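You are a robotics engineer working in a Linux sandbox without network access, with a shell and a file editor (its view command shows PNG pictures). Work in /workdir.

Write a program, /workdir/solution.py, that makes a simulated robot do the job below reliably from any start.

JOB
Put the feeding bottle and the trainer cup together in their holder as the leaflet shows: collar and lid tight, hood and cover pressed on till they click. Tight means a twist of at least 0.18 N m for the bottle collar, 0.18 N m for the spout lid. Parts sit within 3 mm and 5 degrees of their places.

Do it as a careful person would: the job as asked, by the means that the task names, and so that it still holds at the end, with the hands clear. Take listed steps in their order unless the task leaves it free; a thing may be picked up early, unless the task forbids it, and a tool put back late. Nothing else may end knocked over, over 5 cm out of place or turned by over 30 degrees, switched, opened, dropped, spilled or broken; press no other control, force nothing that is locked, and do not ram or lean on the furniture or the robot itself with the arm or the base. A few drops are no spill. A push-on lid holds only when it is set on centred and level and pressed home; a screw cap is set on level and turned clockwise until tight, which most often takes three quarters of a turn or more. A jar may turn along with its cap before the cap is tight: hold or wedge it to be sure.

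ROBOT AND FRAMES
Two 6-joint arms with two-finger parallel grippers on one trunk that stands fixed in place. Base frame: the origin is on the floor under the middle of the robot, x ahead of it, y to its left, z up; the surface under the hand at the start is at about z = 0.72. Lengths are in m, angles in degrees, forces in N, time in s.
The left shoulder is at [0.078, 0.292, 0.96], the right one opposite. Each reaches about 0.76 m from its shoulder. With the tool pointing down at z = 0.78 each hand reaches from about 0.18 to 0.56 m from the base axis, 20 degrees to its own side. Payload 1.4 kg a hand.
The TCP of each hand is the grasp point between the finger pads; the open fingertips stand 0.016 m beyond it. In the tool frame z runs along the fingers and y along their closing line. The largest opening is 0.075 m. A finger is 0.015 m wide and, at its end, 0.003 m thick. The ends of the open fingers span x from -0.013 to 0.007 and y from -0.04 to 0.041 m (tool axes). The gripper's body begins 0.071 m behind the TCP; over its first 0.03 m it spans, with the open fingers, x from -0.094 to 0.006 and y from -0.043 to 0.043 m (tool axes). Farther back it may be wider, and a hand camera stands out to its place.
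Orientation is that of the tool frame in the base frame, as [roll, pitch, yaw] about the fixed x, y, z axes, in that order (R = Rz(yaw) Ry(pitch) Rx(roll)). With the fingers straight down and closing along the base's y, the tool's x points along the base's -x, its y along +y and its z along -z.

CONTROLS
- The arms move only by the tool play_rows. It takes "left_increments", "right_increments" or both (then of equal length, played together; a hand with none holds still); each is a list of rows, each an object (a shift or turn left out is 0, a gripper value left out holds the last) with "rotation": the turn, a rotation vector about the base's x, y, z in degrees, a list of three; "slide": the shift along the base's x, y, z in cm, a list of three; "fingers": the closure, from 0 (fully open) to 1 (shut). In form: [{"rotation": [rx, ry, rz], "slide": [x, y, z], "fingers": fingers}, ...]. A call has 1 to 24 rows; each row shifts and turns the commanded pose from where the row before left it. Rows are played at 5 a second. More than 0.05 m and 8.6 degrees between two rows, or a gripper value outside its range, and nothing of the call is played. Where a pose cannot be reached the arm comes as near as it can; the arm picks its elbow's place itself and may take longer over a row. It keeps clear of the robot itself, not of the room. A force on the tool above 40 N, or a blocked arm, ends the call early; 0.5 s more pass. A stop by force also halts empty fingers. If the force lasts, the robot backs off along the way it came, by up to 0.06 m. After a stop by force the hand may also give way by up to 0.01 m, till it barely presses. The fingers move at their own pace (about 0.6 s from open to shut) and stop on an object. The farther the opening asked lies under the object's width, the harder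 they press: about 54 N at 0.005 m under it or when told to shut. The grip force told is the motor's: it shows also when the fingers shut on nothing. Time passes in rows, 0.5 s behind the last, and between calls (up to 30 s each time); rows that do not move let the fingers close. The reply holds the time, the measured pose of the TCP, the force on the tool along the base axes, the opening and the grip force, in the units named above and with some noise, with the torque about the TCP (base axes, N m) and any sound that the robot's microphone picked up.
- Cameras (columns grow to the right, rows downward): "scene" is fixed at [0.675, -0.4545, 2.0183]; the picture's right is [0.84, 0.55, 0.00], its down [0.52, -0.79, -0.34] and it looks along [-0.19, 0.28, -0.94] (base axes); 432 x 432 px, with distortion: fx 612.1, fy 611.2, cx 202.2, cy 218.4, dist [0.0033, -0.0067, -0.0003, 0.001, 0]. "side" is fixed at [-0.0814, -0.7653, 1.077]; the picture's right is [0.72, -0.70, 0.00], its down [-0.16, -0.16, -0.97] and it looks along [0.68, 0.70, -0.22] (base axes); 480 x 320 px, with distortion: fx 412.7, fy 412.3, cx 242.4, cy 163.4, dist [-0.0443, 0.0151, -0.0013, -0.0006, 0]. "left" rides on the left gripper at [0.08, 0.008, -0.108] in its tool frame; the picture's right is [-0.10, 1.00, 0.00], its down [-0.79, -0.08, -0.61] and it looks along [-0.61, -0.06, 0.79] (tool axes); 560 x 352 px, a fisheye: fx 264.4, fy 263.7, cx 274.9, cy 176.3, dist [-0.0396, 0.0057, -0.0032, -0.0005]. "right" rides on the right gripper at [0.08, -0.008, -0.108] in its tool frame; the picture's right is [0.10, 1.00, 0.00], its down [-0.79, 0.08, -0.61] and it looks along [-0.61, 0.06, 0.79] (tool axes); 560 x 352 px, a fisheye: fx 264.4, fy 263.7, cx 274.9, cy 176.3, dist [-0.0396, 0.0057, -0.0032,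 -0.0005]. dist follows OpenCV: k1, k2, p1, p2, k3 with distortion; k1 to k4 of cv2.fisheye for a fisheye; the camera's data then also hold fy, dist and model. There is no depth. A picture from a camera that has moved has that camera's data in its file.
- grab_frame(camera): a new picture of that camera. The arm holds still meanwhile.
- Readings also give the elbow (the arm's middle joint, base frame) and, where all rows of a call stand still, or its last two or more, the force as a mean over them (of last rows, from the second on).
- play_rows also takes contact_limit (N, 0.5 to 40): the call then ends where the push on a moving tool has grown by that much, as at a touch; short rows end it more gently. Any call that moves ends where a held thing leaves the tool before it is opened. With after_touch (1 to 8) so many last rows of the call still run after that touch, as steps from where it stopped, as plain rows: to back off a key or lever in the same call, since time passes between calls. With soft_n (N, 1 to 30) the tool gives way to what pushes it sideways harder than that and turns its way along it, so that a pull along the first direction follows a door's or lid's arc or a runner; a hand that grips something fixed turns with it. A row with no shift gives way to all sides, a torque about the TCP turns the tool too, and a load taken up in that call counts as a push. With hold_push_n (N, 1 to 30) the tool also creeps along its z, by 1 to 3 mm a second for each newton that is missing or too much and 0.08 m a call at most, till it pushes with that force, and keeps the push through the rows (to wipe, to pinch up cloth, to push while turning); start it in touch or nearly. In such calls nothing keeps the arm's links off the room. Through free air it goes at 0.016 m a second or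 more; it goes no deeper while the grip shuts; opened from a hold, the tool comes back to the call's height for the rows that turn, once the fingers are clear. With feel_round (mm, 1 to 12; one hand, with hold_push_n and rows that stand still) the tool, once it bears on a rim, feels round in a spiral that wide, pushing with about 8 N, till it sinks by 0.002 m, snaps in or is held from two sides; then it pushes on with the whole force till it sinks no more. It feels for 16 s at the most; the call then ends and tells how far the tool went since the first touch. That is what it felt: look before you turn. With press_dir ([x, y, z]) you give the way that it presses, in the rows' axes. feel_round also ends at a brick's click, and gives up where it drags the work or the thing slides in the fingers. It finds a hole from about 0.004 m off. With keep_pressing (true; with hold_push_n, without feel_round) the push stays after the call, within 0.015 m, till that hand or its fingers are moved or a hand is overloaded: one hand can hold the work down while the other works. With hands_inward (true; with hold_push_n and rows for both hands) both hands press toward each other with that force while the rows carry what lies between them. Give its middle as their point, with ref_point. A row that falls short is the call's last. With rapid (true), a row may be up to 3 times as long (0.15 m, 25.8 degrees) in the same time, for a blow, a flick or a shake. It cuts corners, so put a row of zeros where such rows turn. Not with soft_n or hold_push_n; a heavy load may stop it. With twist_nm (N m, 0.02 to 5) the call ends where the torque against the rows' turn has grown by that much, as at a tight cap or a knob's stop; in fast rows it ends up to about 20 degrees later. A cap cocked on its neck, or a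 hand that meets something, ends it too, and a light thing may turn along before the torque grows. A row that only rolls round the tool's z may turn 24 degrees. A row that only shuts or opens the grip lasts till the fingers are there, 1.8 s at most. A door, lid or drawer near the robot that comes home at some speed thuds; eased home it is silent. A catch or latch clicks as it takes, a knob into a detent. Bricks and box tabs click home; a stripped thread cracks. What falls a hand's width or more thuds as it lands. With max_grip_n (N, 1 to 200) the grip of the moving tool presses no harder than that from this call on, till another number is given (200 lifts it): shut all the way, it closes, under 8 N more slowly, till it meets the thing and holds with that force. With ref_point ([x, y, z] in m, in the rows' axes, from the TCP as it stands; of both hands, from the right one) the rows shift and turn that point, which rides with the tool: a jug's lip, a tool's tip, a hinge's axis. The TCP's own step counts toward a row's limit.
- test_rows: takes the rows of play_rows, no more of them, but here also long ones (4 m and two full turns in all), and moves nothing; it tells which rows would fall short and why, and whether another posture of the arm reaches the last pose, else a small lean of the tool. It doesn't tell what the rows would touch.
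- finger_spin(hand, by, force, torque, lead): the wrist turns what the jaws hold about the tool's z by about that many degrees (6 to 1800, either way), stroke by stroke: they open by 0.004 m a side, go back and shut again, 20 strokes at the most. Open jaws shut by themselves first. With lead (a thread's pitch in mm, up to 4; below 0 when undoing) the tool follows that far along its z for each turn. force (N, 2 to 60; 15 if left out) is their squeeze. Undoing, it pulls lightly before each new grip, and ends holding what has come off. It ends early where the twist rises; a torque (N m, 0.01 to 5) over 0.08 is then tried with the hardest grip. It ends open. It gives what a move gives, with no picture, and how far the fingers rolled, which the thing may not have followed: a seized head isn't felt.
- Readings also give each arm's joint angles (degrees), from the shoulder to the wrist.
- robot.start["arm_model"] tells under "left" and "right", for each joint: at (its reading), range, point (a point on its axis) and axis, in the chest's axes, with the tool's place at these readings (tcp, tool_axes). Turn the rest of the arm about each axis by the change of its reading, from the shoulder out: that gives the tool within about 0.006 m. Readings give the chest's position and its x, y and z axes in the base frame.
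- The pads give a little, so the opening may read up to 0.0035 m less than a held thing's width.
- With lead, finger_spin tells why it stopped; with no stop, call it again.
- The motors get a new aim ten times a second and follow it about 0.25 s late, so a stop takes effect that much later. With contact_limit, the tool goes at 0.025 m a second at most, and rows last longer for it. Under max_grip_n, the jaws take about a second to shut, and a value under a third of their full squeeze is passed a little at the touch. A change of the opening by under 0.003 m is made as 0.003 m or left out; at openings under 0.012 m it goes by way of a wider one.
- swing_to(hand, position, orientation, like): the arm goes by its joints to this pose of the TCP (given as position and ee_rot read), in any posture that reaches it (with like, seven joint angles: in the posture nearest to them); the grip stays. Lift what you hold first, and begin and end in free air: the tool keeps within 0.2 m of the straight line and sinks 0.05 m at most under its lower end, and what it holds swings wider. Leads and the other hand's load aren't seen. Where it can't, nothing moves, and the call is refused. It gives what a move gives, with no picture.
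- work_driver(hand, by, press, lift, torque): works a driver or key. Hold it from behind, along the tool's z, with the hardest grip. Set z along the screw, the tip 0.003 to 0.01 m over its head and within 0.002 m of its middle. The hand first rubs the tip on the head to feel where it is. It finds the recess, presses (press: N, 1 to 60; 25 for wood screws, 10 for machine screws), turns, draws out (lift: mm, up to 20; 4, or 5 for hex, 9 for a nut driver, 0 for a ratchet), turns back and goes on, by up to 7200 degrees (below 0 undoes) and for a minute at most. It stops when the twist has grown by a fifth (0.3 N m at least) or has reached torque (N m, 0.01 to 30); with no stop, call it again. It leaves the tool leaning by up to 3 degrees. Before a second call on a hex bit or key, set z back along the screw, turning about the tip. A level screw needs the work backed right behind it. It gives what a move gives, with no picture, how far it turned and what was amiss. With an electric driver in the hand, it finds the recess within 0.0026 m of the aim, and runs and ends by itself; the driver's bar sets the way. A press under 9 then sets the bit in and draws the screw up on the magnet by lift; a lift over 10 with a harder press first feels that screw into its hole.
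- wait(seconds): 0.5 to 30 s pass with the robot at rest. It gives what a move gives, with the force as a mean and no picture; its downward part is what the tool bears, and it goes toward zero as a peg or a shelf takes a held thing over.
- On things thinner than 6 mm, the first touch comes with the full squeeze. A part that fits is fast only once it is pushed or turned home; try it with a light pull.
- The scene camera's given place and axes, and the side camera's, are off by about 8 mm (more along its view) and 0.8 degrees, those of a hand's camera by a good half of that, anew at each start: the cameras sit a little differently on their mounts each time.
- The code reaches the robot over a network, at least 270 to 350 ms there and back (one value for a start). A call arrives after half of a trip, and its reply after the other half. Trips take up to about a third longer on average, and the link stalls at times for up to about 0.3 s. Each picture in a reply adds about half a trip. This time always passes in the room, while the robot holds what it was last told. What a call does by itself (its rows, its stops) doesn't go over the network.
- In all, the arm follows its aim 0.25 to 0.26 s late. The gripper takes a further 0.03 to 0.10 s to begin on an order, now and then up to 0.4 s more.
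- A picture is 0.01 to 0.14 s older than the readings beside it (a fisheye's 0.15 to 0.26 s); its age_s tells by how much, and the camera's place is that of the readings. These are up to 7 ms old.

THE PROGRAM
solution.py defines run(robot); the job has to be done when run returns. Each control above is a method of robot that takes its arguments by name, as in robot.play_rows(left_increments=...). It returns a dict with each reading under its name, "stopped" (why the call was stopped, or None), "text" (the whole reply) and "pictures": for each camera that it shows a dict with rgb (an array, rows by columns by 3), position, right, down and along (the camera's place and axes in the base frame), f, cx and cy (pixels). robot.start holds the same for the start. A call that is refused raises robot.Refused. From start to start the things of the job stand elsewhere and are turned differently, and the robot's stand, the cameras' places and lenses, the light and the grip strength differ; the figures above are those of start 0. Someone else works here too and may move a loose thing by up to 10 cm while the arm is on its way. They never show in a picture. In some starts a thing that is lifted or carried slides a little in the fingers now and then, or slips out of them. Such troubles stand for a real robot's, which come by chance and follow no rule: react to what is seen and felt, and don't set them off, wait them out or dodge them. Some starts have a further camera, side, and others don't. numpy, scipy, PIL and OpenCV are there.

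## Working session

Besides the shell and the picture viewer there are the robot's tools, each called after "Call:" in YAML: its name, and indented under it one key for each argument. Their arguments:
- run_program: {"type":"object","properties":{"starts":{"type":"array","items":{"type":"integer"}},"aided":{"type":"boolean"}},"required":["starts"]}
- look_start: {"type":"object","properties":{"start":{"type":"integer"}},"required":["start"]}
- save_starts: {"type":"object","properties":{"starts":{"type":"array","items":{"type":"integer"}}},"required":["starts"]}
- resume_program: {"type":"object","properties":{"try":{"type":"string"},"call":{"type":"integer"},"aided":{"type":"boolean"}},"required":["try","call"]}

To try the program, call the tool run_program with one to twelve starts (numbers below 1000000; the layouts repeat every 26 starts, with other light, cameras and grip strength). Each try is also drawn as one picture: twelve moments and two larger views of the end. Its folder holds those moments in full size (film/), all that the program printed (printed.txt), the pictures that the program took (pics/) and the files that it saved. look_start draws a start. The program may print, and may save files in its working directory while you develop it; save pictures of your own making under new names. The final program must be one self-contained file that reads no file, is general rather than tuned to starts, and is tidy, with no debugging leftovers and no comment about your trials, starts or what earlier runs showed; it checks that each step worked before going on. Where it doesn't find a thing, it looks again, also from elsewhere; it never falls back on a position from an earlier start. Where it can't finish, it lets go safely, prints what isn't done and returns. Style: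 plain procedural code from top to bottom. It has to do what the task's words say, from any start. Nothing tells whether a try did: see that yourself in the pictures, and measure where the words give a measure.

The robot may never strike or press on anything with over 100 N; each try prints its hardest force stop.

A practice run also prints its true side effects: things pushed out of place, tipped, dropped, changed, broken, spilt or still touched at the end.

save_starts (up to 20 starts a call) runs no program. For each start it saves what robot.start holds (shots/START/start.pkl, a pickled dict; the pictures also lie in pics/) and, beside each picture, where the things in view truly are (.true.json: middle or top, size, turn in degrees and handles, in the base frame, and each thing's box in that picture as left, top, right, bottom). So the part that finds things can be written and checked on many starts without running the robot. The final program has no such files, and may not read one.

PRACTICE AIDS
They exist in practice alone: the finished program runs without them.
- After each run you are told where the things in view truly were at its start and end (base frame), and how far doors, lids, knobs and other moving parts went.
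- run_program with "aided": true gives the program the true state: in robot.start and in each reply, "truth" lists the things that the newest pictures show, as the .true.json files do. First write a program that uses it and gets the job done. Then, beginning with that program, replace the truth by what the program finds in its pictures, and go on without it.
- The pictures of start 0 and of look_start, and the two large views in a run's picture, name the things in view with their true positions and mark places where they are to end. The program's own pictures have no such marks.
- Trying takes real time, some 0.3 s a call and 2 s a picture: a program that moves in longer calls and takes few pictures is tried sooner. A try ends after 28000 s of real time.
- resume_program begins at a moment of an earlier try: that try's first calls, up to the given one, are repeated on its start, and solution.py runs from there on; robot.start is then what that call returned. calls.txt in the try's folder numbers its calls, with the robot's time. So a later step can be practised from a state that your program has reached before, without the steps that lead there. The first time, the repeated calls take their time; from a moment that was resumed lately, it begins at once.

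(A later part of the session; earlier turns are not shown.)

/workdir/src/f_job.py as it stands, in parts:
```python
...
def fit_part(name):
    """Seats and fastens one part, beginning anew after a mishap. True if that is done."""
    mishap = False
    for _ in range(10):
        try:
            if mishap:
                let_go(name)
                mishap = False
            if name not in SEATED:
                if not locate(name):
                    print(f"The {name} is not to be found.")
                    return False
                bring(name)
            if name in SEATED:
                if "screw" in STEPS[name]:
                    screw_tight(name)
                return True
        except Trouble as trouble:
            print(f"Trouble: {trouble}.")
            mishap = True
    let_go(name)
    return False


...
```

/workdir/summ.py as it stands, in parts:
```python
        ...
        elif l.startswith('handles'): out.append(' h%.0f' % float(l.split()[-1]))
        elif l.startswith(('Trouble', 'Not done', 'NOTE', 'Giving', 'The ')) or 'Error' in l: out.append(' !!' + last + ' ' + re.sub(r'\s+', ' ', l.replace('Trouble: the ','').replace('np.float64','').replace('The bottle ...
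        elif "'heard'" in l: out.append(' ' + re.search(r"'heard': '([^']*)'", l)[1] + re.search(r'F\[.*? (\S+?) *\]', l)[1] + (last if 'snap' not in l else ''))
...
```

Call:
run_program:
  starts: [0,2,4,7,29,40]
  aided: true

```text
start 0: the program ran to its end; ended at 1617 s after 945 calls; force stops 0; side effects: none; picture: runs/029_start0/film.png
truly, at the start (base frame, m): feeding bottle middle [0.534, 0.118, 0.789], turned -90.0 degrees; vent tube middle [0.554, 0.0, 0.77], turned -90.0 degrees; bottle teat middle [0.432, 0.115, 0.746], turned -90.0 degrees; trainer cup middle [0.538, -0.165, 0.77], turned -90.0 degrees; handle ring middle [0.522, -0.258, 0.759], turned 0.0 degrees; bottle collar middle [0.432, 0.198, 0.737], turned -90.0 degrees; bottle hood middle [0.534, 0.202, 0.747], turned -90.0 degrees; spout lid middle [0.432, -0.178, 0.749], turned -90.0 degrees; spout cover middle [0.414, -0.265, 0.742], turned -90.0 degrees; twin holder middle [0.452, -0.03, 0.736], turned -90.0 degrees; drying tray middle [0.482, -0.03, 0.752], turned -90.0 degrees; screwdriver middle [0.618, 0.401, 0.733], turned 42.0 degrees; leaflet middle [0.72, -0.25, 0.853], turned -89.0 degrees
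truly, at the end (base frame, m): feeding bottle middle [0.456, 0.02, 0.794], turned -110.0 degrees; vent tube middle [0.456, 0.02, 0.825], turned 35.0 degrees; bottle teat middle [0.456, 0.021, 0.882], turned -27.0 degrees; trainer cup middle [0.454, -0.083, 0.775], turned 162.0 degrees; handle ring middle [0.454, -0.083, 0.777], turned -91.0 degrees; bottle collar middle [0.456, 0.02, 0.859], turned 5.0 degrees; bottle hood middle [0.456, 0.02, 0.888], turned -81.0 degrees; spout lid middle [0.454, -0.083, 0.826], turned -1.0 degrees; spout cover middle [0.454, -0.083, 0.841], turned -82.0 degrees; screwdriver middle [0.58, -0.519, 0.731], turned 84.0 degrees; screwdriver middle [0.618, 0.401, 0.733], turned 42.0 degrees; leaflet middle [0.72, -0.25, 0.853], turned -89.0 degrees; twin holder middle [0.454, -0.032, 0.736], turned -91.0 degrees; drying tray middle [0.482, -0.03, 0.752], turned -90.0 degrees
truly, parts that move: right teal door handle screw turns from 0 (shut) to 720 (open) degrees: 0 at the start, 0 to 0 on the way, 0 at the end; right pink door handle screw turns from 0 (shut) to 720 (open) degrees: 0 at the start, 0 to 0 on the way, 0 at the end; right teal door pivot pin slides from 0 (shut) to 8 (open) mm: -0 at the start, -0 to -0 on the way, -0 at the end; left teal door pivot pin slides from 0 (shut) to 8 (open) mm: -0 at the start, -0 to -0 on the way, -0 at the end; left teal door handle screw turns from 0 (shut) to 720 (open) degrees: -0 at the start, -0 to -0 on the way, -0 at the end; left pink door pivot pin slides from 0 (shut) to 8 (open) mm: -0 at the start, -0 to -0 on the way, -0 at the end; left orange cabinet door turns from 0 (shut) to 150 (open) degrees: 0 at the start, 0 to 0 on the way, 0 at the end; loose right panel upper rear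 barb slides from 0 (shut) to 4 (open) mm: -0 at the start, -0 to -0 on the way, -0 at the end

start 2: the program ran to its end; ended at 1492 s after 821 calls; force stops 0; side effects: none; picture: runs/029_start2/film.png
truly, at the start (base frame, m): feeding bottle middle [0.534, 0.268, 0.789], turned -90.0 degrees; vent tube middle [0.554, 0.15, 0.77], turned -90.0 degrees; bottle teat middle [0.432, 0.265, 0.746], turned -90.0 degrees; trainer cup middle [0.538, -0.015, 0.77], turned -90.0 degrees; handle ring middle [0.522, -0.108, 0.759], turned 0.0 degrees; bottle collar middle [0.432, 0.348, 0.737], turned -90.0 degrees; bottle hood middle [0.534, 0.352, 0.747], turned -90.0 degrees; spout lid middle [0.432, -0.028, 0.749], turned -90.0 degrees; spout cover middle [0.414, -0.115, 0.742], turned -90.0 degrees; screwdriver middle [0.58, -0.369, 0.731], turned 84.0 degrees; right pink door pivot pin middle [0.408, 0.799, 0.866], slid to -0.0 (shut 0.0, open 0.008); cabinet top panel middle [0.234, -0.715, 0.74], turned -94.0 degrees
truly, at the end (base frame, m): feeding bottle middle [0.455, 0.171, 0.794], turned 16.0 degrees; vent tube middle [0.455, 0.171, 0.825], turned 42.0 degrees; bottle teat middle [0.455, 0.171, 0.882], turned 4.0 degrees; trainer cup middle [0.454, 0.067, 0.775], turned -103.0 degrees; handle ring middle [0.454, 0.067, 0.777], turned -90.0 degrees; bottle collar middle [0.455, 0.171, 0.859], turned 113.0 degrees; bottle hood middle [0.455, 0.171, 0.888], turned -168.0 degrees; spout lid middle [0.454, 0.067, 0.826], turned -47.0 degrees; spout cover middle [0.454, 0.067, 0.841], turned -45.0 degrees; screwdriver middle [0.58, -0.369, 0.731], turned 84.0 degrees; right pink door pivot pin middle [0.408, 0.799, 0.866],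 slid to -0.0 (shut 0.0, open 0.008); left teal door pivot pin middle [0.554, 0.647, 0.733], slid to -0.0 (shut 0.0, open 0.008); screwdriver middle [0.618, 0.551, 0.733], turned 42.0 degrees; left pink door pivot pin middle [0.597, 0.677, 0.785], slid to -0.0 (shut 0.0, open 0.008); leaflet middle [0.715, -0.114, 0.853], turned -92.0 degrees; twin holder middle [0.454, 0.118, 0.736], turned -91.0 degrees
truly, parts that move: right pink door pivot pin slides from 0 (shut) to 8 (open) mm: -0 at the start, -0 to -0 on the way, -0 at the end; left teal door pivot pin slides from 0 (shut) to 8 (open) mm: -0 at the start, -0 to -0 on the way, -0 at the end; left teal door handle screw turns from 0 (shut) to 720 (open) degrees: -0 at the start, -0 to -0 on the way, -0 at the end; left pink door pivot pin slides from 0 (shut) to 8 (open) mm: -0 at the start, -0 to -0 on the way, -0 at the end; left orange cabinet door turns from 0 (shut) to 150 (open) degrees: 0 at the start, 0 to 0 on the way, 0 at the end; left orange door handle screw turns from 0 (shut) to 720 (open) degrees: 0 at the start, 0 to 0 on the way, 0 at the end; loose left panel upper front barb slides from 0 (shut) to 4 (open) mm: -0 at the start, -0 to -0 on the way, -0 at the end; right orange cabinet door turns from 0 (shut) to 150 (open) degrees: 0 at the start, 0 to 0 on the way, 0 at the end

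start 4: the program ran to its end; ended at 925 s after 531 calls; force stops 0; side effects: none; picture: runs/029_start4/film.png
truly, at the start (base frame, m): feeding bottle middle [0.534, 0.118, 0.789], turned -90.0 degrees; vent tube middle [0.554, 0.0, 0.77], turned -90.0 degrees; bottle teat middle [0.432, 0.115, 0.746], turned -90.0 degrees; trainer cup middle [0.538, -0.165, 0.77], turned -90.0 degrees; handle ring middle [0.522, -0.258, 0.759], turned 0.0 degrees; bottle collar middle [0.432, 0.198, 0.737], turned -90.0 degrees; bottle hood middle [0.534, 0.202, 0.747], turned -90.0 degrees; spout lid middle [0.432, -0.178, 0.749], turned -90.0 degrees; spout cover middle [0.414, -0.265, 0.742], turned -90.0 degrees; twin holder middle [0.452, -0.03, 0.736], turned -90.0 degrees; drying tray middle [0.482, -0.03, 0.752], turned -90.0 degrees; left teal door pivot pin middle [0.554, 0.497, 0.733], slid to -0.0 (shut 0.0, open 0.008); leaflet middle [0.72, -0.236, 0.853], turned -90.0 degrees; loose right pink cabinet door middle [0.592, 0.677, 0.855], turned 132.0 degrees; screwdriver middle [0.618, 0.401, 0.733], turned 42.0 degrees; screwdriver middle [0.58, -0.519, 0.731], turned 84.0 degrees
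truly, at the end (base frame, m): feeding bottle middle [0.453, 0.021, 0.794], turned -105.0 degrees; vent tube middle [0.453, 0.021, 0.825], turned -116.0 degrees; bottle teat middle [0.453, 0.021, 0.882], turned -144.0 degrees; trainer cup middle [0.566, -0.246, 0.755], turned 15.0 degrees; handle ring middle [0.52, -0.258, 0.759], turned -36.0 degrees; bottle collar middle [0.453, 0.021, 0.859], turned 20.0 degrees; bottle hood middle [0.453, 0.021, 0.888], turned -65.0 degrees; spout lid middle [0.432, -0.178, 0.749], turned -90.0 degrees; spout cover middle [0.414, -0.265, 0.742], turned -90.0 degrees; screwdriver middle [0.58, -0.519, 0.731], turned 84.0 degrees; left teal door pivot pin middle [0.554, 0.497, 0.733], slid to -0.0 (shut 0.0, open 0.008); screwdriver middle [0.618, 0.401, 0.733], turned 42.0 degrees; drying tray middle [0.482, -0.03, 0.752], turned -90.0 degrees; twin holder middle [0.452, -0.03, 0.736], turned -91.0 degrees; leaflet middle [0.72, -0.236, 0.853], turned -90.0 degrees; loose right pink cabinet door middle [0.592, 0.677, 0.855], turned 132.0 degrees
truly, parts that move: left teal door pivot pin slides from 0 (shut) to 8 (open) mm: -0 at the start, -0 to -0 on the way, -0 at the end; right pink door handle screw turns from 0 (shut) to 720 (open) degrees: 0 at the start, 0 to 0 on the way, 0 at the end; right pink door pivot pin slides from 0 (shut) to 8 (open) mm: -0 at the start, -0 to -0 on the way, -0 at the end; right teal door pivot pin slides from 0 (shut) to 8 (open) mm: -0 at the start, -0 to -0 on the way, -0 at the end; left teal door handle screw turns from 0 (shut) to 720 (open) degrees: -0 at the start, -0 to -0 on the way, -0 at the end; left pink door pivot pin slides from 0 (shut) to 8 (open) mm: -0 at the start, -0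 to -0 on the way, -0 at the end; left orange cabinet door turns from 0 (shut) to 150 (open) degrees: 0 at the start, 0 to 0 on the way, 0 at the end; loose left panel upper front barb slides from 0 (shut) to 4 (open) mm: -0 at the start, -0 to -0 on the way, -0 at the end

start 7: the program ran to its end; ended at 1462 s after 730 calls; force stops 0; side effects: none; picture: runs/029_start7/film.png
truly, at the start (base frame, m): feeding bottle middle [0.584, 0.168, 0.789], turned -90.0 degrees; vent tube middle [0.604, 0.05, 0.77], turned -90.0 degrees; bottle teat middle [0.482, 0.165, 0.746], turned -90.0 degrees; trainer cup middle [0.588, -0.115, 0.77], turned -90.0 degrees; handle ring middle [0.572, -0.208, 0.759], turned 0.0 degrees; bottle collar middle [0.482, 0.248, 0.737], turned -90.0 degrees; bottle hood middle [0.584, 0.252, 0.747], turned -90.0 degrees; spout lid middle [0.482, -0.128, 0.749], turned -90.0 degrees; spout cover middle [0.464, -0.215, 0.742], turned -90.0 degrees; twin holder middle [0.502, 0.02, 0.736], turned -90.0 degrees; drying tray middle [0.532, 0.02, 0.752], turned -90.0 degrees; screwdriver middle [0.63, -0.469, 0.731], turned 84.0 degrees; screwdriver middle [0.668, 0.451, 0.733], turned 42.0 degrees; cabinet top panel middle [0.284, -0.815, 0.74], turned -94.0 degrees
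truly, at the end (base frame, m): feeding bottle middle [0.502, 0.073, 0.794], turned 18.0 degrees; vent tube middle [0.501, 0.073, 0.825], turned 35.0 degrees; bottle teat middle [0.502, 0.073, 0.882], turned -13.0 degrees; trainer cup middle [0.502, -0.032, 0.775], turned -65.0 degrees; handle ring middle [0.575, -0.1, 0.739], turned 85.0 degrees; bottle collar middle [0.502, 0.073, 0.859], turned -25.0 degrees; bottle hood middle [0.502, 0.073, 0.888], turned -66.0 degrees; spout lid middle [0.482, -0.128, 0.749], turned -90.0 degrees; spout cover middle [0.464, -0.215, 0.742], turned -90.0 degrees; right pink door handle screw middle [0.491, 0.683, 0.884], turned to 0.0 degrees (shut 0.0, open 720.0); screwdriver middle [0.63, -0.469, 0.731], turned 84.0 degrees; screwdriver middle [0.668, 0.451, 0.733], turned 42.0 degrees
truly, parts that move: right pink door handle screw turns from 0 (shut) to 720 (open) degrees: 0 at the start, 0 to 0 on the way, 0 at the end; left teal door pivot pin slides from 0 (shut) to 8 (open) mm: -0 at the start, -0 to -0 on the way, -0 at the end; left teal door handle screw turns from 0 (shut) to 720 (open) degrees: -0 at the start, -0 to -0 on the way, -0 at the end; left pink door pivot pin slides from 0 (shut) to 8 (open) mm: -0 at the start, -0 to -0 on the way, -0 at the end; left orange cabinet door turns from 0 (shut) to 150 (open) degrees: 0 at the start, 0 to 0 on the way, 0 at the end; loose left panel upper front barb slides from 0 (shut) to 4 (open) mm: -0 at the start, -0 to -0 on the way, -0 at the end; loose right panel upper rear barb slides from 0 (shut) to 4 (open) mm: -0 at the start, -0 to -0 on the way, -0 at the end; left orange door handle screw turns from 0 (shut) to 720 (open) degrees: 0 at the start, 0 to 0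 on the way, 0 at the end

start 29: the program ran to its end; ended at 700 s after 340 calls; force stops 0; side effects: none; picture: runs/029_start29/film.png
truly, at the start (base frame, m): feeding bottle middle [0.534, 0.118, 0.789], turned -90.0 degrees; vent tube middle [0.554, 0.0, 0.77], turned -90.0 degrees; bottle teat middle [0.432, 0.115, 0.746], turned -90.0 degrees; trainer cup middle [0.538, -0.165, 0.77], turned -90.0 degrees; handle ring middle [0.52, -0.316, 0.746], turned -132.0 degrees; bottle collar middle [0.432, 0.198, 0.737], turned -90.0 degrees; bottle hood middle [0.534, 0.202, 0.747], turned -90.0 degrees; spout lid middle [0.432, -0.178, 0.749], turned -90.0 degrees; spout cover middle [0.414, -0.265, 0.742], turned -90.0 degrees; twin holder middle [0.452, -0.03, 0.736], turned -90.0 degrees; drying tray middle [0.482, -0.03, 0.752], turned -90.0 degrees; leaflet middle [0.714, -0.242, 0.853], turned -90.0 degrees; screwdriver middle [0.58, -0.519, 0.731], turned 84.0 degrees
truly, at the end (base frame, m): feeding bottle middle [0.453, 0.021, 0.794], turned -97.0 degrees; vent tube middle [0.541, 0.009, 0.797], turned -97.0 degrees; bottle teat middle [0.432, 0.115, 0.746], turned -90.0 degrees; trainer cup middle [0.452, -0.082, 0.775], turned -91.0 degrees; handle ring middle [0.583, -0.405, 0.745], turned -87.0 degrees; bottle collar middle [0.432, 0.198, 0.737], turned -90.0 degrees; bottle hood middle [0.534, 0.202, 0.747], turned -90.0 degrees; spout lid middle [0.432, -0.178, 0.749], turned -90.0 degrees; spout cover middle [0.414, -0.265, 0.742], turned -90.0 degrees; screwdriver middle [0.58, -0.519, 0.731], turned 84.0 degrees; left teal door pivot pin middle [0.554, 0.497, 0.733], slid to -0.0 (shut 0.0, open 0.008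); screwdriver middle [0.618, 0.401, 0.733], turned 42.0 degrees; left teal door handle screw middle [0.548, 0.532, 0.754], turned to -0.0 degrees (shut 0.0, open 720.0); left pink door pivot pin middle [0.597, 0.527, 0.785], slid to -0.0 (shut 0.0, open 0.008); leaflet middle [0.714, -0.242, 0.853], turned -90.0 degrees; twin holder middle [0.452, -0.03, 0.736], turned -90.0 degrees
truly, parts that move: right pink door pivot pin slides from 0 (shut) to 8 (open) mm: -0 at the start, -0 to -0 on the way, -0 at the end; right pink door handle screw turns from 0 (shut) to 720 (open) degrees: 0 at the start, 0 to 0 on the way, 0 at the end; left teal door pivot pin slides from 0 (shut) to 8 (open) mm: -0 at the start, -0 to -0 on the way, -0 at the end; left teal door handle screw turns from 0 (shut) to 720 (open) degrees: -0 at the start, -0 to -0 on the way, -0 at the end; left pink door pivot pin slides from 0 (shut) to 8 (open) mm: -0 at the start, -0 to -0 on the way, -0 at the end; left orange cabinet door turns from 0 (shut) to 150 (open) degrees: 0 at the start, 0 to 0 on the way, 0 at the end; loose left panel upper front barb slides from 0 (shut) to 4 (open) mm: -0 at the start, -0 to -0 on the way, -0 at the end; loose right panel upper rear barb slides from 0 (shut) to 4 (open) mm: -0 at the start, -0 to -0 on the way, -0 at the end

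start 40: the program ran to its end; ended at 1017 s after 578 calls; force stops 0; side effects: none; picture: runs/029_start40/film.png
truly, at the start (base frame, m): feeding bottle middle [0.534, 0.218, 0.789], turned -90.0 degrees; vent tube middle [0.554, 0.1, 0.77], turned -90.0 degrees; bottle teat middle [0.432, 0.215, 0.746], turned -90.0 degrees; trainer cup middle [0.538, -0.065, 0.77], turned -90.0 degrees; handle ring middle [0.523, -0.219, 0.746], turned 43.0 degrees; bottle collar middle [0.432, 0.298, 0.737], turned -90.0 degrees; bottle hood middle [0.534, 0.302, 0.747], turned -90.0 degrees; spout lid middle [0.432, -0.078, 0.749], turned -90.0 degrees; spout cover middle [0.414, -0.165, 0.742], turned -90.0 degrees; right pink door pivot pin middle [0.408, 0.749, 0.866], slid to -0.0 (shut 0.0, open 0.008); twin holder middle [0.452, 0.07, 0.736], turned -90.0 degrees; drying tray middle [0.482, 0.07, 0.752], turned -90.0 degrees; screwdriver middle [0.618, 0.501, 0.733], turned 42.0 degrees; loose right pink cabinet door middle [0.592, 0.777, 0.855], turned 132.0 degrees; leaflet middle [0.716, -0.161, 0.853], turned -93.0 degrees; loose left teal cabinet door middle [0.644, 0.76, 0.75], turned 117.0 degrees
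truly, at the end (base frame, m): feeding bottle middle [0.453, 0.122, 0.794], turned -105.0 degrees; vent tube middle [0.668, 0.264, 0.732], turned -24.0 degrees; bottle teat middle [0.432, 0.215, 0.746], turned -90.0 degrees; trainer cup middle [0.454, 0.018, 0.775], turned 179.0 degrees; handle ring middle [0.455, 0.018, 0.777], turned 90.0 degrees; bottle collar middle [0.432, 0.298, 0.737], turned -90.0 degrees; bottle hood middle [0.534, 0.302, 0.747], turned -90.0 degrees; spout lid middle [0.454, 0.018, 0.826], turned 57.0 degrees; spout cover middle [0.454, 0.018, 0.841], turned -84.0 degrees; screwdriver middle [0.58, -0.419, 0.731], turned 84.0 degrees; screwdriver middle [0.618, 0.501, 0.733], turned 42.0 degrees; leaflet middle [0.716, -0.161, 0.853], turned -93.0 degrees; drying tray middle [0.482, 0.07, 0.752], turned -90.0 degrees; twin holder middle [0.454, 0.07, 0.736], turned -90.0 degrees; loose right pink cabinet door middle [0.592, 0.777, 0.855], turned 132.0 degrees
truly, parts that move: right pink door pivot pin slides from 0 (shut) to 8 (open) mm: -0 at the start, -0 to -0 on the way, -0 at the end; left teal door pivot pin slides from 0 (shut) to 8 (open) mm: -0 at the start, -0 to -0 on the way, -0 at the end; left teal door handle screw turns from 0 (shut) to 720 (open) degrees: -0 at the start, -0 to -0 on the way, -0 at the end; left pink door pivot pin slides from 0 (shut) to 8 (open) mm: -0 at the start, -0 to -0 on the way, -0 at the end; left orange cabinet door turns from 0 (shut) to 150 (open) degrees: 0 at the start, 0 to 0 on the way, 0 at the end; left orange door handle screw turns from 0 (shut) to 720 (open) degrees: 0 at the start, 0 to 0 on the way, 0 at the end; right orange cabinet door turns from 0 (shut) to 150 (open) degrees: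 0 at the start, 0 to 0 on the way, 0 at the end; right pink door handle screw turns from 0 (shut) to 720 (open) degrees: 0 at the start, 0 to 0 on the way, 0 at the end
```

```bash
cd /workdir; for d in runs/029_*; do echo "== $d"; grep -hE "^(DROP|FIT|Trouble|drop failed|The |Traceback|[a-z]+ (left|right) |.*Error)" $d/printed.txt | sed -E 's/ yaw -?[0-9]+ cost//; s/Trouble: /!/' | uniq -c | sed -E 's/^ +1 //; s/^ +//' | tr '\n' ';' | sed 's/;DROP/\nDROP/g'; echo; done | cut -c1-420
```

```text
== runs/029_start0
bottle left 22 0.2
DROP bottle 107 [0.494, 0.199, 0.751] 90 True;bottle left 52 7.0;FIT bottle True;vent right 30 2.4
DROP vent 111 [0.548, -0.122, 0.737] 80 True;vent right 82 7.1;FIT vent True;teat left 22 1.1
DROP teat 110 [0.434, 0.113, 0.746] 0 True;teat left 22 1.3;FIT teat True;collar left 22 1.7
DROP collar 67 [0.431, 0.197, 0.737] 0 True;collar left 152 25.4;collar left -138 23.0;collar left 52 6.5;FIT collar True;hood left 22 2.5
DROP hood 75 [0.545, 0.203, 0.747] 0 True;hood left 22 2.1;FIT hood True;cup right 22 1.3
DROP cup 82 [0.535, -0.167, 0.77] 0 True;cup right 22 1.5;FIT cup True;ring right 22 2.1
DROP ring 79 [0.522, -0.259, 0.759] 0 True;ring right 22 2.2;FIT ring True;lid right 30 1.7
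DROP lid 112 [0.434, -0.179, 0.749] 0 True;lid right 30 1.6;FIT lid True;cover right 22 3.3
DROP cover 75 [0.416, -0.265, 0.742] 0 True;cover right 22 3.1;FIT cover True;
== runs/029_start2
bottle left 22 0.1
DROP bottle 78 [0.534, 0.263, 0.789] 0 True;bottle left 22 0.2;FIT bottle True;vent left 22 0.8
DROP vent 77 [0.554, 0.15, 0.77] 0 True;vent left 22 0.9;FIT vent True;teat left 22 0.7
DROP teat 118 [0.43, 0.265, 0.746] 0 True;teat left 22 0.6;FIT teat True;collar left 22 1.7
DROP collar 40 [0.432, 0.349, 0.737] 0 True;collar left 22 2.1;FIT collar True;hood left 22 2.2
DROP hood 85 [0.535, 0.351, 0.747] 0 True;hood left 22 2.2;FIT hood True;cup right 30 1.3
DROP cup 85 [0.474, 0.008, 0.761] 78 True;cup left -38 10.0;!the right hand was stopped: out of reach.;cup left 22 1.3;FIT cup True;ring right 30 2.6
DROP ring 68 [0.523, -0.107, 0.759] 0 True;ring right 30 2.7;FIT ring True;lid right 30 2.3
DROP lid 49 [0.434, -0.029, 0.749] 0 True;lid right 38 2.4;FIT lid True;cover left 22 4.0
DROP cover 93 [0.414, -0.115, 0.742] 0 True;cover left 22 3.8;FIT cover True;
== runs/029_start29
bottle left 22 0.2
DROP bottle 64 [0.519, 0.123, 0.789] 0 True;bottle left 22 0.2;FIT bottle True;vent left 30 1.9
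DROP vent 71 [0.542, 0.011, 0.797] 23 True;vent right 30 4.1;!the vent is not where it was.;The vent is not to be found.;FIT vent False;cup right 22 0.4
DROP cup 88 [0.533, -0.168, 0.77] 0 True;cup right 22 0.4;FIT cup True;ring right 54 5.8
DROP ring 83 [0.583, -0.405, 0.745] 180 True;10 !no hand can take the ring.;FIT ring False;
== runs/029_start4
bottle left 22 0.1
DROP bottle 115 [0.534, 0.116, 0.789] 0 True;bottle left 22 0.2;FIT bottle True;vent right 30 2.4
DROP vent 101 [0.569, -0.059, 0.738] 82 True;vent left -38 10.0;FIT vent True;teat left 22 1.2
DROP teat 82 [0.432, 0.116, 0.746] 0 True;teat left 22 1.2;FIT teat True;collar left 22 1.6
DROP collar 87 [0.431, 0.196, 0.737] 0 True;collar left 22 1.5;FIT collar True;hood left 22 1.9
DROP hood 65 [0.532, 0.201, 0.747] 0 True;hood left 22 1.7;FIT hood True;cup right 22 1.4
DROP cup 57 [0.566, -0.246, 0.755] 86 True;10 !no hand can take the cup.;FIT cup False;
== runs/029_start40
bottle left 22 0.2
DROP bottle 61 [0.533, 0.218, 0.789] 0 True;bottle left 22 0.3;FIT bottle True;vent left 22 0.9
DROP vent 61 [0.668, 0.264, 0.732] 80 True;The vent is not to be found.;FIT vent False;cup right 22 0.2
DROP cup 90 [0.551, -0.09, 0.77] 0 True;cup right 22 0.2;FIT cup True;ring right 54 6.1
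DROP ring 52 [0.537, -0.238, 0.736] 63 True;ring right 19 18.3;ring right 54 9.0;FIT ring True;lid right 22 1.1
DROP lid 60 [0.436, -0.077, 0.749] 0 True;lid right 22 1.3;!the lid has been moved.;lid right 22 2.9;FIT lid True;cover right 22 2.5
DROP cover 53 [0.418, -0.164, 0.742] 0 True;cover right 22 2.5;FIT cover True;
== runs/029_start7
bottle left 30 1.0
DROP bottle 93 [0.581, 0.167, 0.789] 0 True;bottle left 22 0.1;FIT bottle True;vent left 38 3.0
DROP vent 97 [0.604, 0.05, 0.77] 0 True;vent left 38 3.3;FIT vent True;teat left 22 0.8
DROP teat 102 [0.484, 0.164, 0.746] 0 True;teat left 22 1.0;FIT teat True;collar left 22 1.6
DROP collar 48 [0.483, 0.247, 0.737] 0 True;collar left 152 25.2;collar left -138 23.4;collar left 52 5.7;FIT collar True;hood left 22 2.0
DROP hood 118 [0.585, 0.253, 0.747] 0 True;hood left 22 2.1;FIT hood True;cup right 30 1.9
DROP cup 58 [0.578, -0.003, 0.752] 91 True;cup right 122 30.6;cup left 72 19.4;cup left 22 2.1;FIT cup True;ring right 22 2.0
DROP ring 76 [0.568, -0.197, 0.748] 78 True;ring right -45 24.0;ring right 18 22.2;8 !no hand can take the ring.;FIT ring False;
```

```bash
cd /workdir && for r in 029_start0 029_start7; do awk '/DROP collar/{p=1} /FIT collar/{exit} p' runs/$r/printed.txt | grep -vE "^  #" | sed -E 's/\| \??bottle true.*//; s/np.float64//g' | grep -E "collar" | cut -c1-170 | head -42; echo; done
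```

```text
DROP collar 67 [0.431, 0.197, 0.737] 0 True
== #319 locate collar
 #321 fit l collar true[-21. 227.   0.] yaw-90.0 tilt0 err[1.  0.1 0. ] lean0.0 
== #321 examine collar
NOTE examine collar [((0.83), 0), ((0.76), 180), ((0.57), 97)]
NOTE examine collar [((1.75), 180), ((1.72), 0)]
== #325 bring collar
collar left 152 yaw 54 cost 25.4
== #325 take_hold collar left 25
 #328 fit l collar true[-21. 227.   0.] yaw-90.0 tilt0 err[ 0.9  0.3 -4.5] lean179.8 
 #331 fit l collar true[-21. 227.   0.] yaw-90.0 tilt0 err[ 0.9  0.2 -4.6] lean179.8 
 #336 fit l collar true[-21. 227.   0.] yaw-90.0 tilt0 err[ 0.9  0.2 -4.6] lean179.8 
 #338 fit l collar true[-21. 227.   0.] yaw-90.0 tilt0 err[ 1.   0.1 -4.7] lean179.5 | 
 #340 fit l collar true[-24. 227.  18.] yaw-90.0 tilt1 err[ 0.6  0.1 -4.2] lean179.1 | 
== #340 put_down collar left
== #347 locate collar
 #350 fit l collar true[ -7. 160.   0.] yaw170.0 tilt180 err[-1.6  1.1  5.9] lean130.5 
== #350 examine collar
NOTE examine collar [((0.75), 180), ((0.65), 91), ((0.62), 89), ((0.55), 87)]
NOTE examine collar [((1.74), 180)]
== #354 bring collar
collar left -138 yaw -25 cost 23.0
== #354 take_hold collar left 25
 #357 fit l collar true[ -7. 160.   0.] yaw170.0 tilt180 err[0.5 0.8 0.2] lean179.2 
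 #360 fit l collar true[ -7. 160.   0.] yaw170.0 tilt180 err[ 0.9  0.6 -0.1] lean179.0 
 #362 fit l collar true[ -7. 160.   0.] yaw170.0 tilt180 err[ 1.   0.6 -0.2] lean178.9 
 #364 fit l collar true[ -7. 160.   0.] yaw170.0 tilt180 err[ 1.3 -0.  -0.3] lean178.5 | 
 #366 fit l collar true[ -6. 160.  23.] yaw170.0 tilt180 err[ 0.9 -0.  -1.1] lean178.2 | 
== #366 put_down collar left
== #373 locate collar
 #376 fit l collar true[-36. 133.  13.] yaw135.0 tilt90 err[ 0.1  0.6 -1.2] lean88.8 
== #376 examine collar
NOTE examine collar [((0.79), 92)]
NOTE examine collar [((1.68), 89)]
== #380 bring collar
collar left 52 yaw -135 cost 6.5
== #380 take_hold collar left 25
 #384 fit l collar true[-36. 133.  13.] yaw135.0 tilt90 err[-0.9  0.6 -0.3] lean89.2 
 #387 fit l collar true[-36. 133.  13.] yaw135.0 tilt90 err[-0.6  0.5 -0.3] lean88.9 
 #390 fit l collar true[-36. 133.  13.] yaw135.0 tilt90 err[-0.5  0.4 -0.1] lean88.9 
 #392 fit l collar true[-37. 134.  12.] yaw137.0 tilt90 err[-0.   0.   1.1] lean89.0 | 
 #394 fit l collar true[-36. 133.  33.] yaw136.0 tilt90 err[ 0.3 -0.3  0.3] lean88.9 | 

DROP collar 48 [0.483, 0.247, 0.737] 0 True
== #241 locate collar
 #243 fit l collar true[-19. 227.   0.] yaw-90.0 tilt0 err[0.2 0.2 0.4] lean0.0 
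== #243 examine collar
NOTE examine collar [((0.86), 0), ((0.76), 180), ((0.72), 92), ((0.55), 94)]
NOTE examine collar [((1.75), 180), ((1.7), 0), ((1.4), 117), ((1.25), 116)]
== #247 bring collar
collar left 152 yaw 86 cost 25.2
== #247 take_hold collar left 25
 #250 fit l collar true[-19. 227.   0.] yaw-90.0 tilt0 err[ 0.4  0.4 -4.1] lean179.8 
 #253 fit l collar true[-19. 227.   0.] yaw-90.0 tilt0 err[ 0.3  0.4 -4.3] lean179.8 
 #256 fit l collar true[-19. 227.   0.] yaw-90.0 tilt0 err[ 0.4  0.4 -4.4] lean179.8 
 #258 fit l collar true[-19. 227.   0.] yaw-90.0 tilt0 err[ 0.5  0.3 -4.4] lean179.7 | 
 #260 fit l collar true[-20. 227.  17.] yaw-90.0 tilt0 err[ 1.2  0.1 -3.9] lean179.6 | 
== #260 put_down collar left
== #267 locate collar
 #270 fit l collar true[ 10. 216.   0.] yaw-168.0 tilt180 err[ 0.4  0.6 -0. ] lean179.8 
== #270 examine collar
NOTE examine collar [((0.75), 180), ((0.64), 88), ((0.58), 0)]
NOTE examine collar [((1.71), 180), ((1.29), 0), ((1.26), 116)]
== #274 bring collar
collar left -138 yaw -0 cost 23.4
== #274 take_hold collar left 25
 #277 fit l collar true[ 10. 216.   0.] yaw-168.0 tilt180 err[0.5 0.6 0.3] lean179.2 
 #280 fit l collar true[ 10. 216.   0.] yaw-168.0 tilt180 err[ 0.8  0.4 -0. ] lean178.9 
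 #282 fit l collar true[ 10. 216.   0.] yaw-168.0 tilt180 err[ 1.   0.3 -0.1] lean178.7 
 #284 fit l collar true[ 10. 216.   0.] yaw-168.0 tilt180 err[ 1.5 -0.  -0.4] lean178.2 | 
 #286 fit l collar true[ 11. 216.  20.] yaw-168.0 tilt180 err[ 1.  -0.1 -0.7] lean178.0 | 
== #286 put_down collar left
== #292 locate collar
 #295 fit l collar true[-24. 198.  13.] yaw-30.0 tilt90 err[ 3.8  4.6 -3.7] lean95.7 
== #295 examine collar
NOTE examine collar [((0.81), 91)]
NOTE examine collar [((1.71), 89)]
== #299 bring collar
collar left 52 yaw -121 cost 5.7
== #299 take_hold collar left 25
 #304 fit l collar true[-24. 198.  13.] yaw-30.0 tilt90 err[ 0.   0.3 -1.3] lean89.0 
 #306 fit l collar true[-24. 198.  13.] yaw-30.0 tilt90 err[ 0.1  0.4 -0.7] lean89.8 
 #309 fit l collar true[-24. 198.  13.] yaw-30.0 tilt90 err[ 0.1  0.3 -0.7] lean89.6 
 #311 fit l collar true[-20. 196.  12.] yaw-30.0 tilt90 err[0.1 0.1 0.1] lean89.1 | 
 #313 fit l collar true[-21. 197.  29.] yaw-30.0 tilt90 err[-0.4 -0.1  0.8] lean89.1 | 
```

```bash
cd /workdir && awk '/DROP ring/{p=1} /no hand can/{exit} p' runs/029_start7/printed.txt | sed -E 's/\| \??cup true.*//; s/np.float64//g' | grep -E "ring|op[0-9]\.|op1[0-9]\." | cut -c1-170 | head -60; awk '/DROP vent/{p=1} /FIT vent/{exit} p' runs/029_start29/printed.txt | sed -E 's/\| \??bottle true.*//; s/np.float64//g' | grep -E "vent" | cut -c1-170 | head -22
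```

```text
DROP ring 76 [0.568, -0.197, 0.748] 78 True
== #648 locate ring
 #651 fit r ring true[  67.  -216.    43.5] yaw17.0 tilt78 err[ 1.9 -1.2 -1.8] lean78.5 
== #651 examine ring
NOTE examine ring [((0.9), 79)]
NOTE examine ring [((1.84), 78)]
== #655 bring ring
ring right -45 yaw 20 cost 24.0
== #655 take_hold ring right 20
  #656 t1246 r 14x cmd[-71.3 -25.9 -28.6] rot[ 27.3 -24.2 -26. ] mv[-71.1 -28.  -32.9] F[ 2.6  0.8 -1. ] Tz-0.01 op19.1 g0   
  #657 t1247 r 1x cmd[ -4.3   1.4 -24. ] rot[-0.8  1.6 -0.2] mv[ -1.6   0.  -13.9] F[-0.8  0.   0.6] Tz-0.01 op19.1 g0   
  #658 t1249 r 3x cmd[0. 0. 0.] rot[0. 0. 0.] mv[-0.4  0.9 -0.3] F[ 0.1 -0.1  1.6] Tz0.00 op19.1 g0 {'max_grip_n': 200}  
 #659 fit r ring true[  67.  -216.    43.5] yaw17.0 tilt78 err[ 4.   2.7 -2. ] lean77.3 
  #660 t1251 r 2x cmd[9.1 3.8 2.1] rot[ 0.1 -0.5  0.3] mv[ 4.2  2.9 -1.6] F[-3.1  0.8  2.1] Tz0.04 op19.1 g0   
  #661 t1255 r 12x cmd[ 50.   27.7 -38.2] rot[ 0.1 -0.9 -0. ] mv[ 49.   27.1 -38.3] F[-2.6 -0.4  1.8] Tz0.01 op19.1 g0   
 #662 fit r ring true[  67.  -216.    43.5] yaw17.0 tilt78 err[-0.2  0.  -0.4] lean77.7 
  #663 t1257 r 1x cmd[ 1.8  1.6 -2.8] rot[-0.1  0.2 -0.2] mv[ 0.3  1.4 -3.1] F[-1.7 -0.2  1.2] Tz0.02 op19.1 g0   
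  #664 t1258 r 1x cmd[-0.9 -0.  -1.4] rot[-0.1  0.5 -0.1] mv[0.6 0.  0.2] F[-3.6 -0.6  1.9] Tz0.01 op19.1 g0   
  #665 t1259 r 1x cmd[2.  0.5 1.1] rot[-0.1 -0.6  0.1] mv[ 0.2 -0.1 -0.1] F[-4.3 -2.8  4.7] Tz-0.04 op18.8 g0   
  #666 t1260 r 1x cmd[0.2 1.6 0.3] rot[ 0.3 -0.1  0.4] mv[-0.2  0.4 -0.1] F[-5.7 -2.8  3.1] Tz-0.08 op19.1 g0   
 #667 fit r ring true[  67.  -216.    43.5] yaw17.0 tilt78 err[-0.5 -0.3 -0.3] lean78.0 
  #668 t1264 r 3x cmd[0. 0. 0.] rot[ 0. -0.  0.] mv[3.2 1.8 1.3] F[-0.7 -0.5  1.1] Tz0.07 op3.5 g21 {'max_grip_n': 20}  
 #669 fit r ring true[  67.  -216.    42.5] yaw16.0 tilt78 err[-1.8 -0.5  0.6] lean78.0 | 
  #670 t1266 r 3x cmd[ 3.6  0.5 30.9] rot[ 0.2 -1.1  0. ] mv[ 1.4  0.5 19.5] F[-0.1  0.1 -1.9] Tz-0.01 op3.5 g21   
 #671 fit r ring true[  68.  -215.    62.5] yaw16.0 tilt78 err[-1.1 -0.8 -0.3] lean78.0 | 
== #671 put_down ring right
  #672 t1270 r 3x cmd[ 2.8  0.1 74.3] rot[ 0.2 -0.7 -0. ] mv[ 3.2  1.  73.3] F[-0.7  0.  -1.9] Tz0.05 op3.5 g22   
  #673 t1274 r 14x cmd[ -4.5  55.4 -10.2] rot[-9.6  4.  72.7] mv[-1.2 52.9  1.4] F[-6.9 -0.5 -0.6] Tz-0.06 op3.8 g22   
  #674 t1275 r 3x cmd[ -3.3  -1.8 -70. ] rot[-0.4  0.3 -0.3] mv[ -0.7   0.2 -64.5] F[-0.8 -0.3  0.7] Tz-0.03 op3.8 g22   
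  #675 t1277 r 4x cmd[ -0.8  -1.4 -20.4] rot[-0.6  0.  -0.2] mv[ -0.3   0.  -19. ] F[ 0.8 -0.2  0.4] Tz-0.01 op3.8 g22   
  #676 t1278 r 3x cmd[0. 0. 0.] rot[0. 0. 0.] mv[-0.7  0.1 -0.5] F[-0.5 -0.5  1.5] Tz0.00 op18.6 g0 {'max_grip_n': 200}  
  #677 t1281 r 7x cmd[ 6.   1.4 78.1] rot[ 0.4 -1.8  0. ] mv[-0.5  0.4 57.6] F[-0.5 -0.3 -2.2] Tz0.00 op18.6 g0   
== #677 locate ring
  #678 t1282 r 3x cmd[-1.6  0.2 58.3] rot[ 0.4  0.1 -0.2] mv[-0.4 -1.3 57.4] F[-5.   0.3 -2.3] Tz-0.05 op18.6 g0   
 #680 fit r ring true[  56.  -153.    34.5] yaw33.0 tilt60 err[ 0.3 -0.7 -0. ] lean60.4 
== #680 examine ring
NOTE examine ring [((0.88), 60)]
NOTE examine ring [((1.85), 60)]
== #685 bring ring
ring right 18 yaw 33 cost 22.2
== #685 take_hold ring right 20
  #686 t1314 r 6x cmd[ 13.6 -18.   -9.8] rot[ 27.3  14.  -19.3] mv[ 13.7 -19.6 -10. ] F[-4.3 -0.1  0.6] Tz-0.02 op19.1 g0   
  #687 t1316 r 2x cmd[ -3.6   3.2 -40.5] rot[-0.1  0.3  0.5] mv[  0.3   1.9 -36.2] F[-2.5  0.   1.7] Tz0.00 op19.1 g0   
  #688 t1317 r 3x cmd[0. 0. 0.] rot[0. 0. 0.] mv[-0.1 -0.1  0. ] F[-1.2 -0.5  0.8] Tz0.02 op19.1 g0 {'max_grip_n': 200}  
 #689 fit r ring true[  56.  -153.    34.5] yaw33.0 tilt60 err[ 0.3  0.6 -0.3] lean60.1 
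  #690 t1320 r 6x cmd[  9.3  17.9 -20.2] rot[-0.4 -1.1 -0.2] mv[  4.4  18.1 -23.2] F[-7.5 -0.7  1.1] Tz0.07 op19.1 g0   
 #691 fit r ring true[  56.  -153.    34.5] yaw33.0 tilt60 err[ 0.1  0.5 -0.1] lean60.1 
  #692 t1323 r 2x cmd[ 0.7  5.7 -6.3] rot[-0.3  0.   0. ] mv[ 1.3  5.5 -6.4] F[-5.7 -1.3  0.3] Tz0.02 op19.1 g0   
 #693 fit r ring true[  56.  -153.    34.5] yaw33.0 tilt60 err[ 0.1  0.4 -0. ] lean60.1 
  #694 t1326 r 3x cmd[0. 0. 0.] rot[0. 0. 0.] mv[0.8 0.6 0.3] F[0.5 0.1 1.7] Tz0.05 op3.2 g22 {'max_grip_n': 20}  
 #695 fit r ring true[  56.  -153.    34.5] yaw33.0 tilt61 err[-0.1  0.5  0.1] lean60.3 | 
  #696 t1329 r 3x cmd[ 2.8  0.5 34.3] rot[ 0.2 -1.1  0. ] mv[-0.8  0.  13.7] F[ 0.  -0.2 -2.3] Tz0.05 op3.2 g21   
 #697 fit r ring true[  54.  -154.    47.5] yaw33.0 tilt60 err[ 0.2  1.2 -0.2] lean60.0 | 
== #697 put_down ring right
  #698 t1332 r 3x cmd[-2.2 -0.1 66. ] rot[ 0.2  0.7 -0.1] mv[-0.9 -0.7 67.5] F[-4.  -0.6 -2.1] Tz0.02 op3.2 g21   
  #699 t1333 r 1x cmd[ 0.3 -1.   1.8] rot[-0.  -0.1 -0.1] mv[1.5 0.2 3.7] F[-1.  -0.7 -1.5] Tz0.00 op3.2 g21   
  #700 t1336 r 11x cmd[-19.5  16.   -4.8] rot[  4.4 -34.8  51.9] mv[-17.8  13.7  -0.8] F[ 6.  -0.4 -0.5] Tz-0.09 op3.2 g21   
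  #701 t1338 r 3x cmd[ -4.5  -1.1 -71.7] rot[-0.4  1.6  0.2] mv[ -2.3  -0.3 -57.6] F[ 0.4 -0.1  0. ] Tz-0.03 op3.2 g21   
  #702 t1340 r 4x cmd[ -0.6  -0.2 -20.4] rot[-0.1  0.1  0.1] mv[  0.6   0.1 -18.7] F[-0.4 -0.8  0.6] Tz-0.02 op3.2 g21   
  #703 t1341 r 3x cmd[0. 0. 0.] rot[0. 0. 0.] mv[-2.4  0.1 -3.6] F[-4.4 -1.2 -0.2] Tz-0.02 op19.4 g0 {'max_grip_n': 200}  
DROP vent 71 [0.542, 0.011, 0.797] 23 True
== #97 locate vent
 #99 fit l vent true[90. 41. 27.] yaw-94.0 tilt23 err[ 22.7  -7.6 -27.4] lean0.7 
== #99 examine vent
NOTE examine vent []
NOTE examine vent []
 #113 fit r vent true[90. 41. 27.] yaw-94.0 tilt23 err[ 54.2  19.2 -69.5] lean94.8 
== #113 examine vent
NOTE examine vent []
NOTE examine vent [((0.69), 5)]
== #124 bring vent
vent right 30 yaw 30 cost 4.1
== #124 take_hold vent right 15
 #130 fit r ?vent true[90. 39. 27.] yaw-96.0 tilt22 err[-89.9  12.8  25.6] lean4.9 
Trouble: the vent is not where it was.
== #130 let_go vent
== #133 locate vent
 #135 fit l vent true[90. 39. 27.] yaw-96.0 tilt22 err[ 21.1  -7.5 -27.2] lean0.0 
== #135 examine vent
NOTE examine vent []
NOTE examine vent []
 #143 fit l vent true[90. 39. 27.] yaw-96.0 tilt22 err[ 19.4 -16.6 -26.5] lean0.2 
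```

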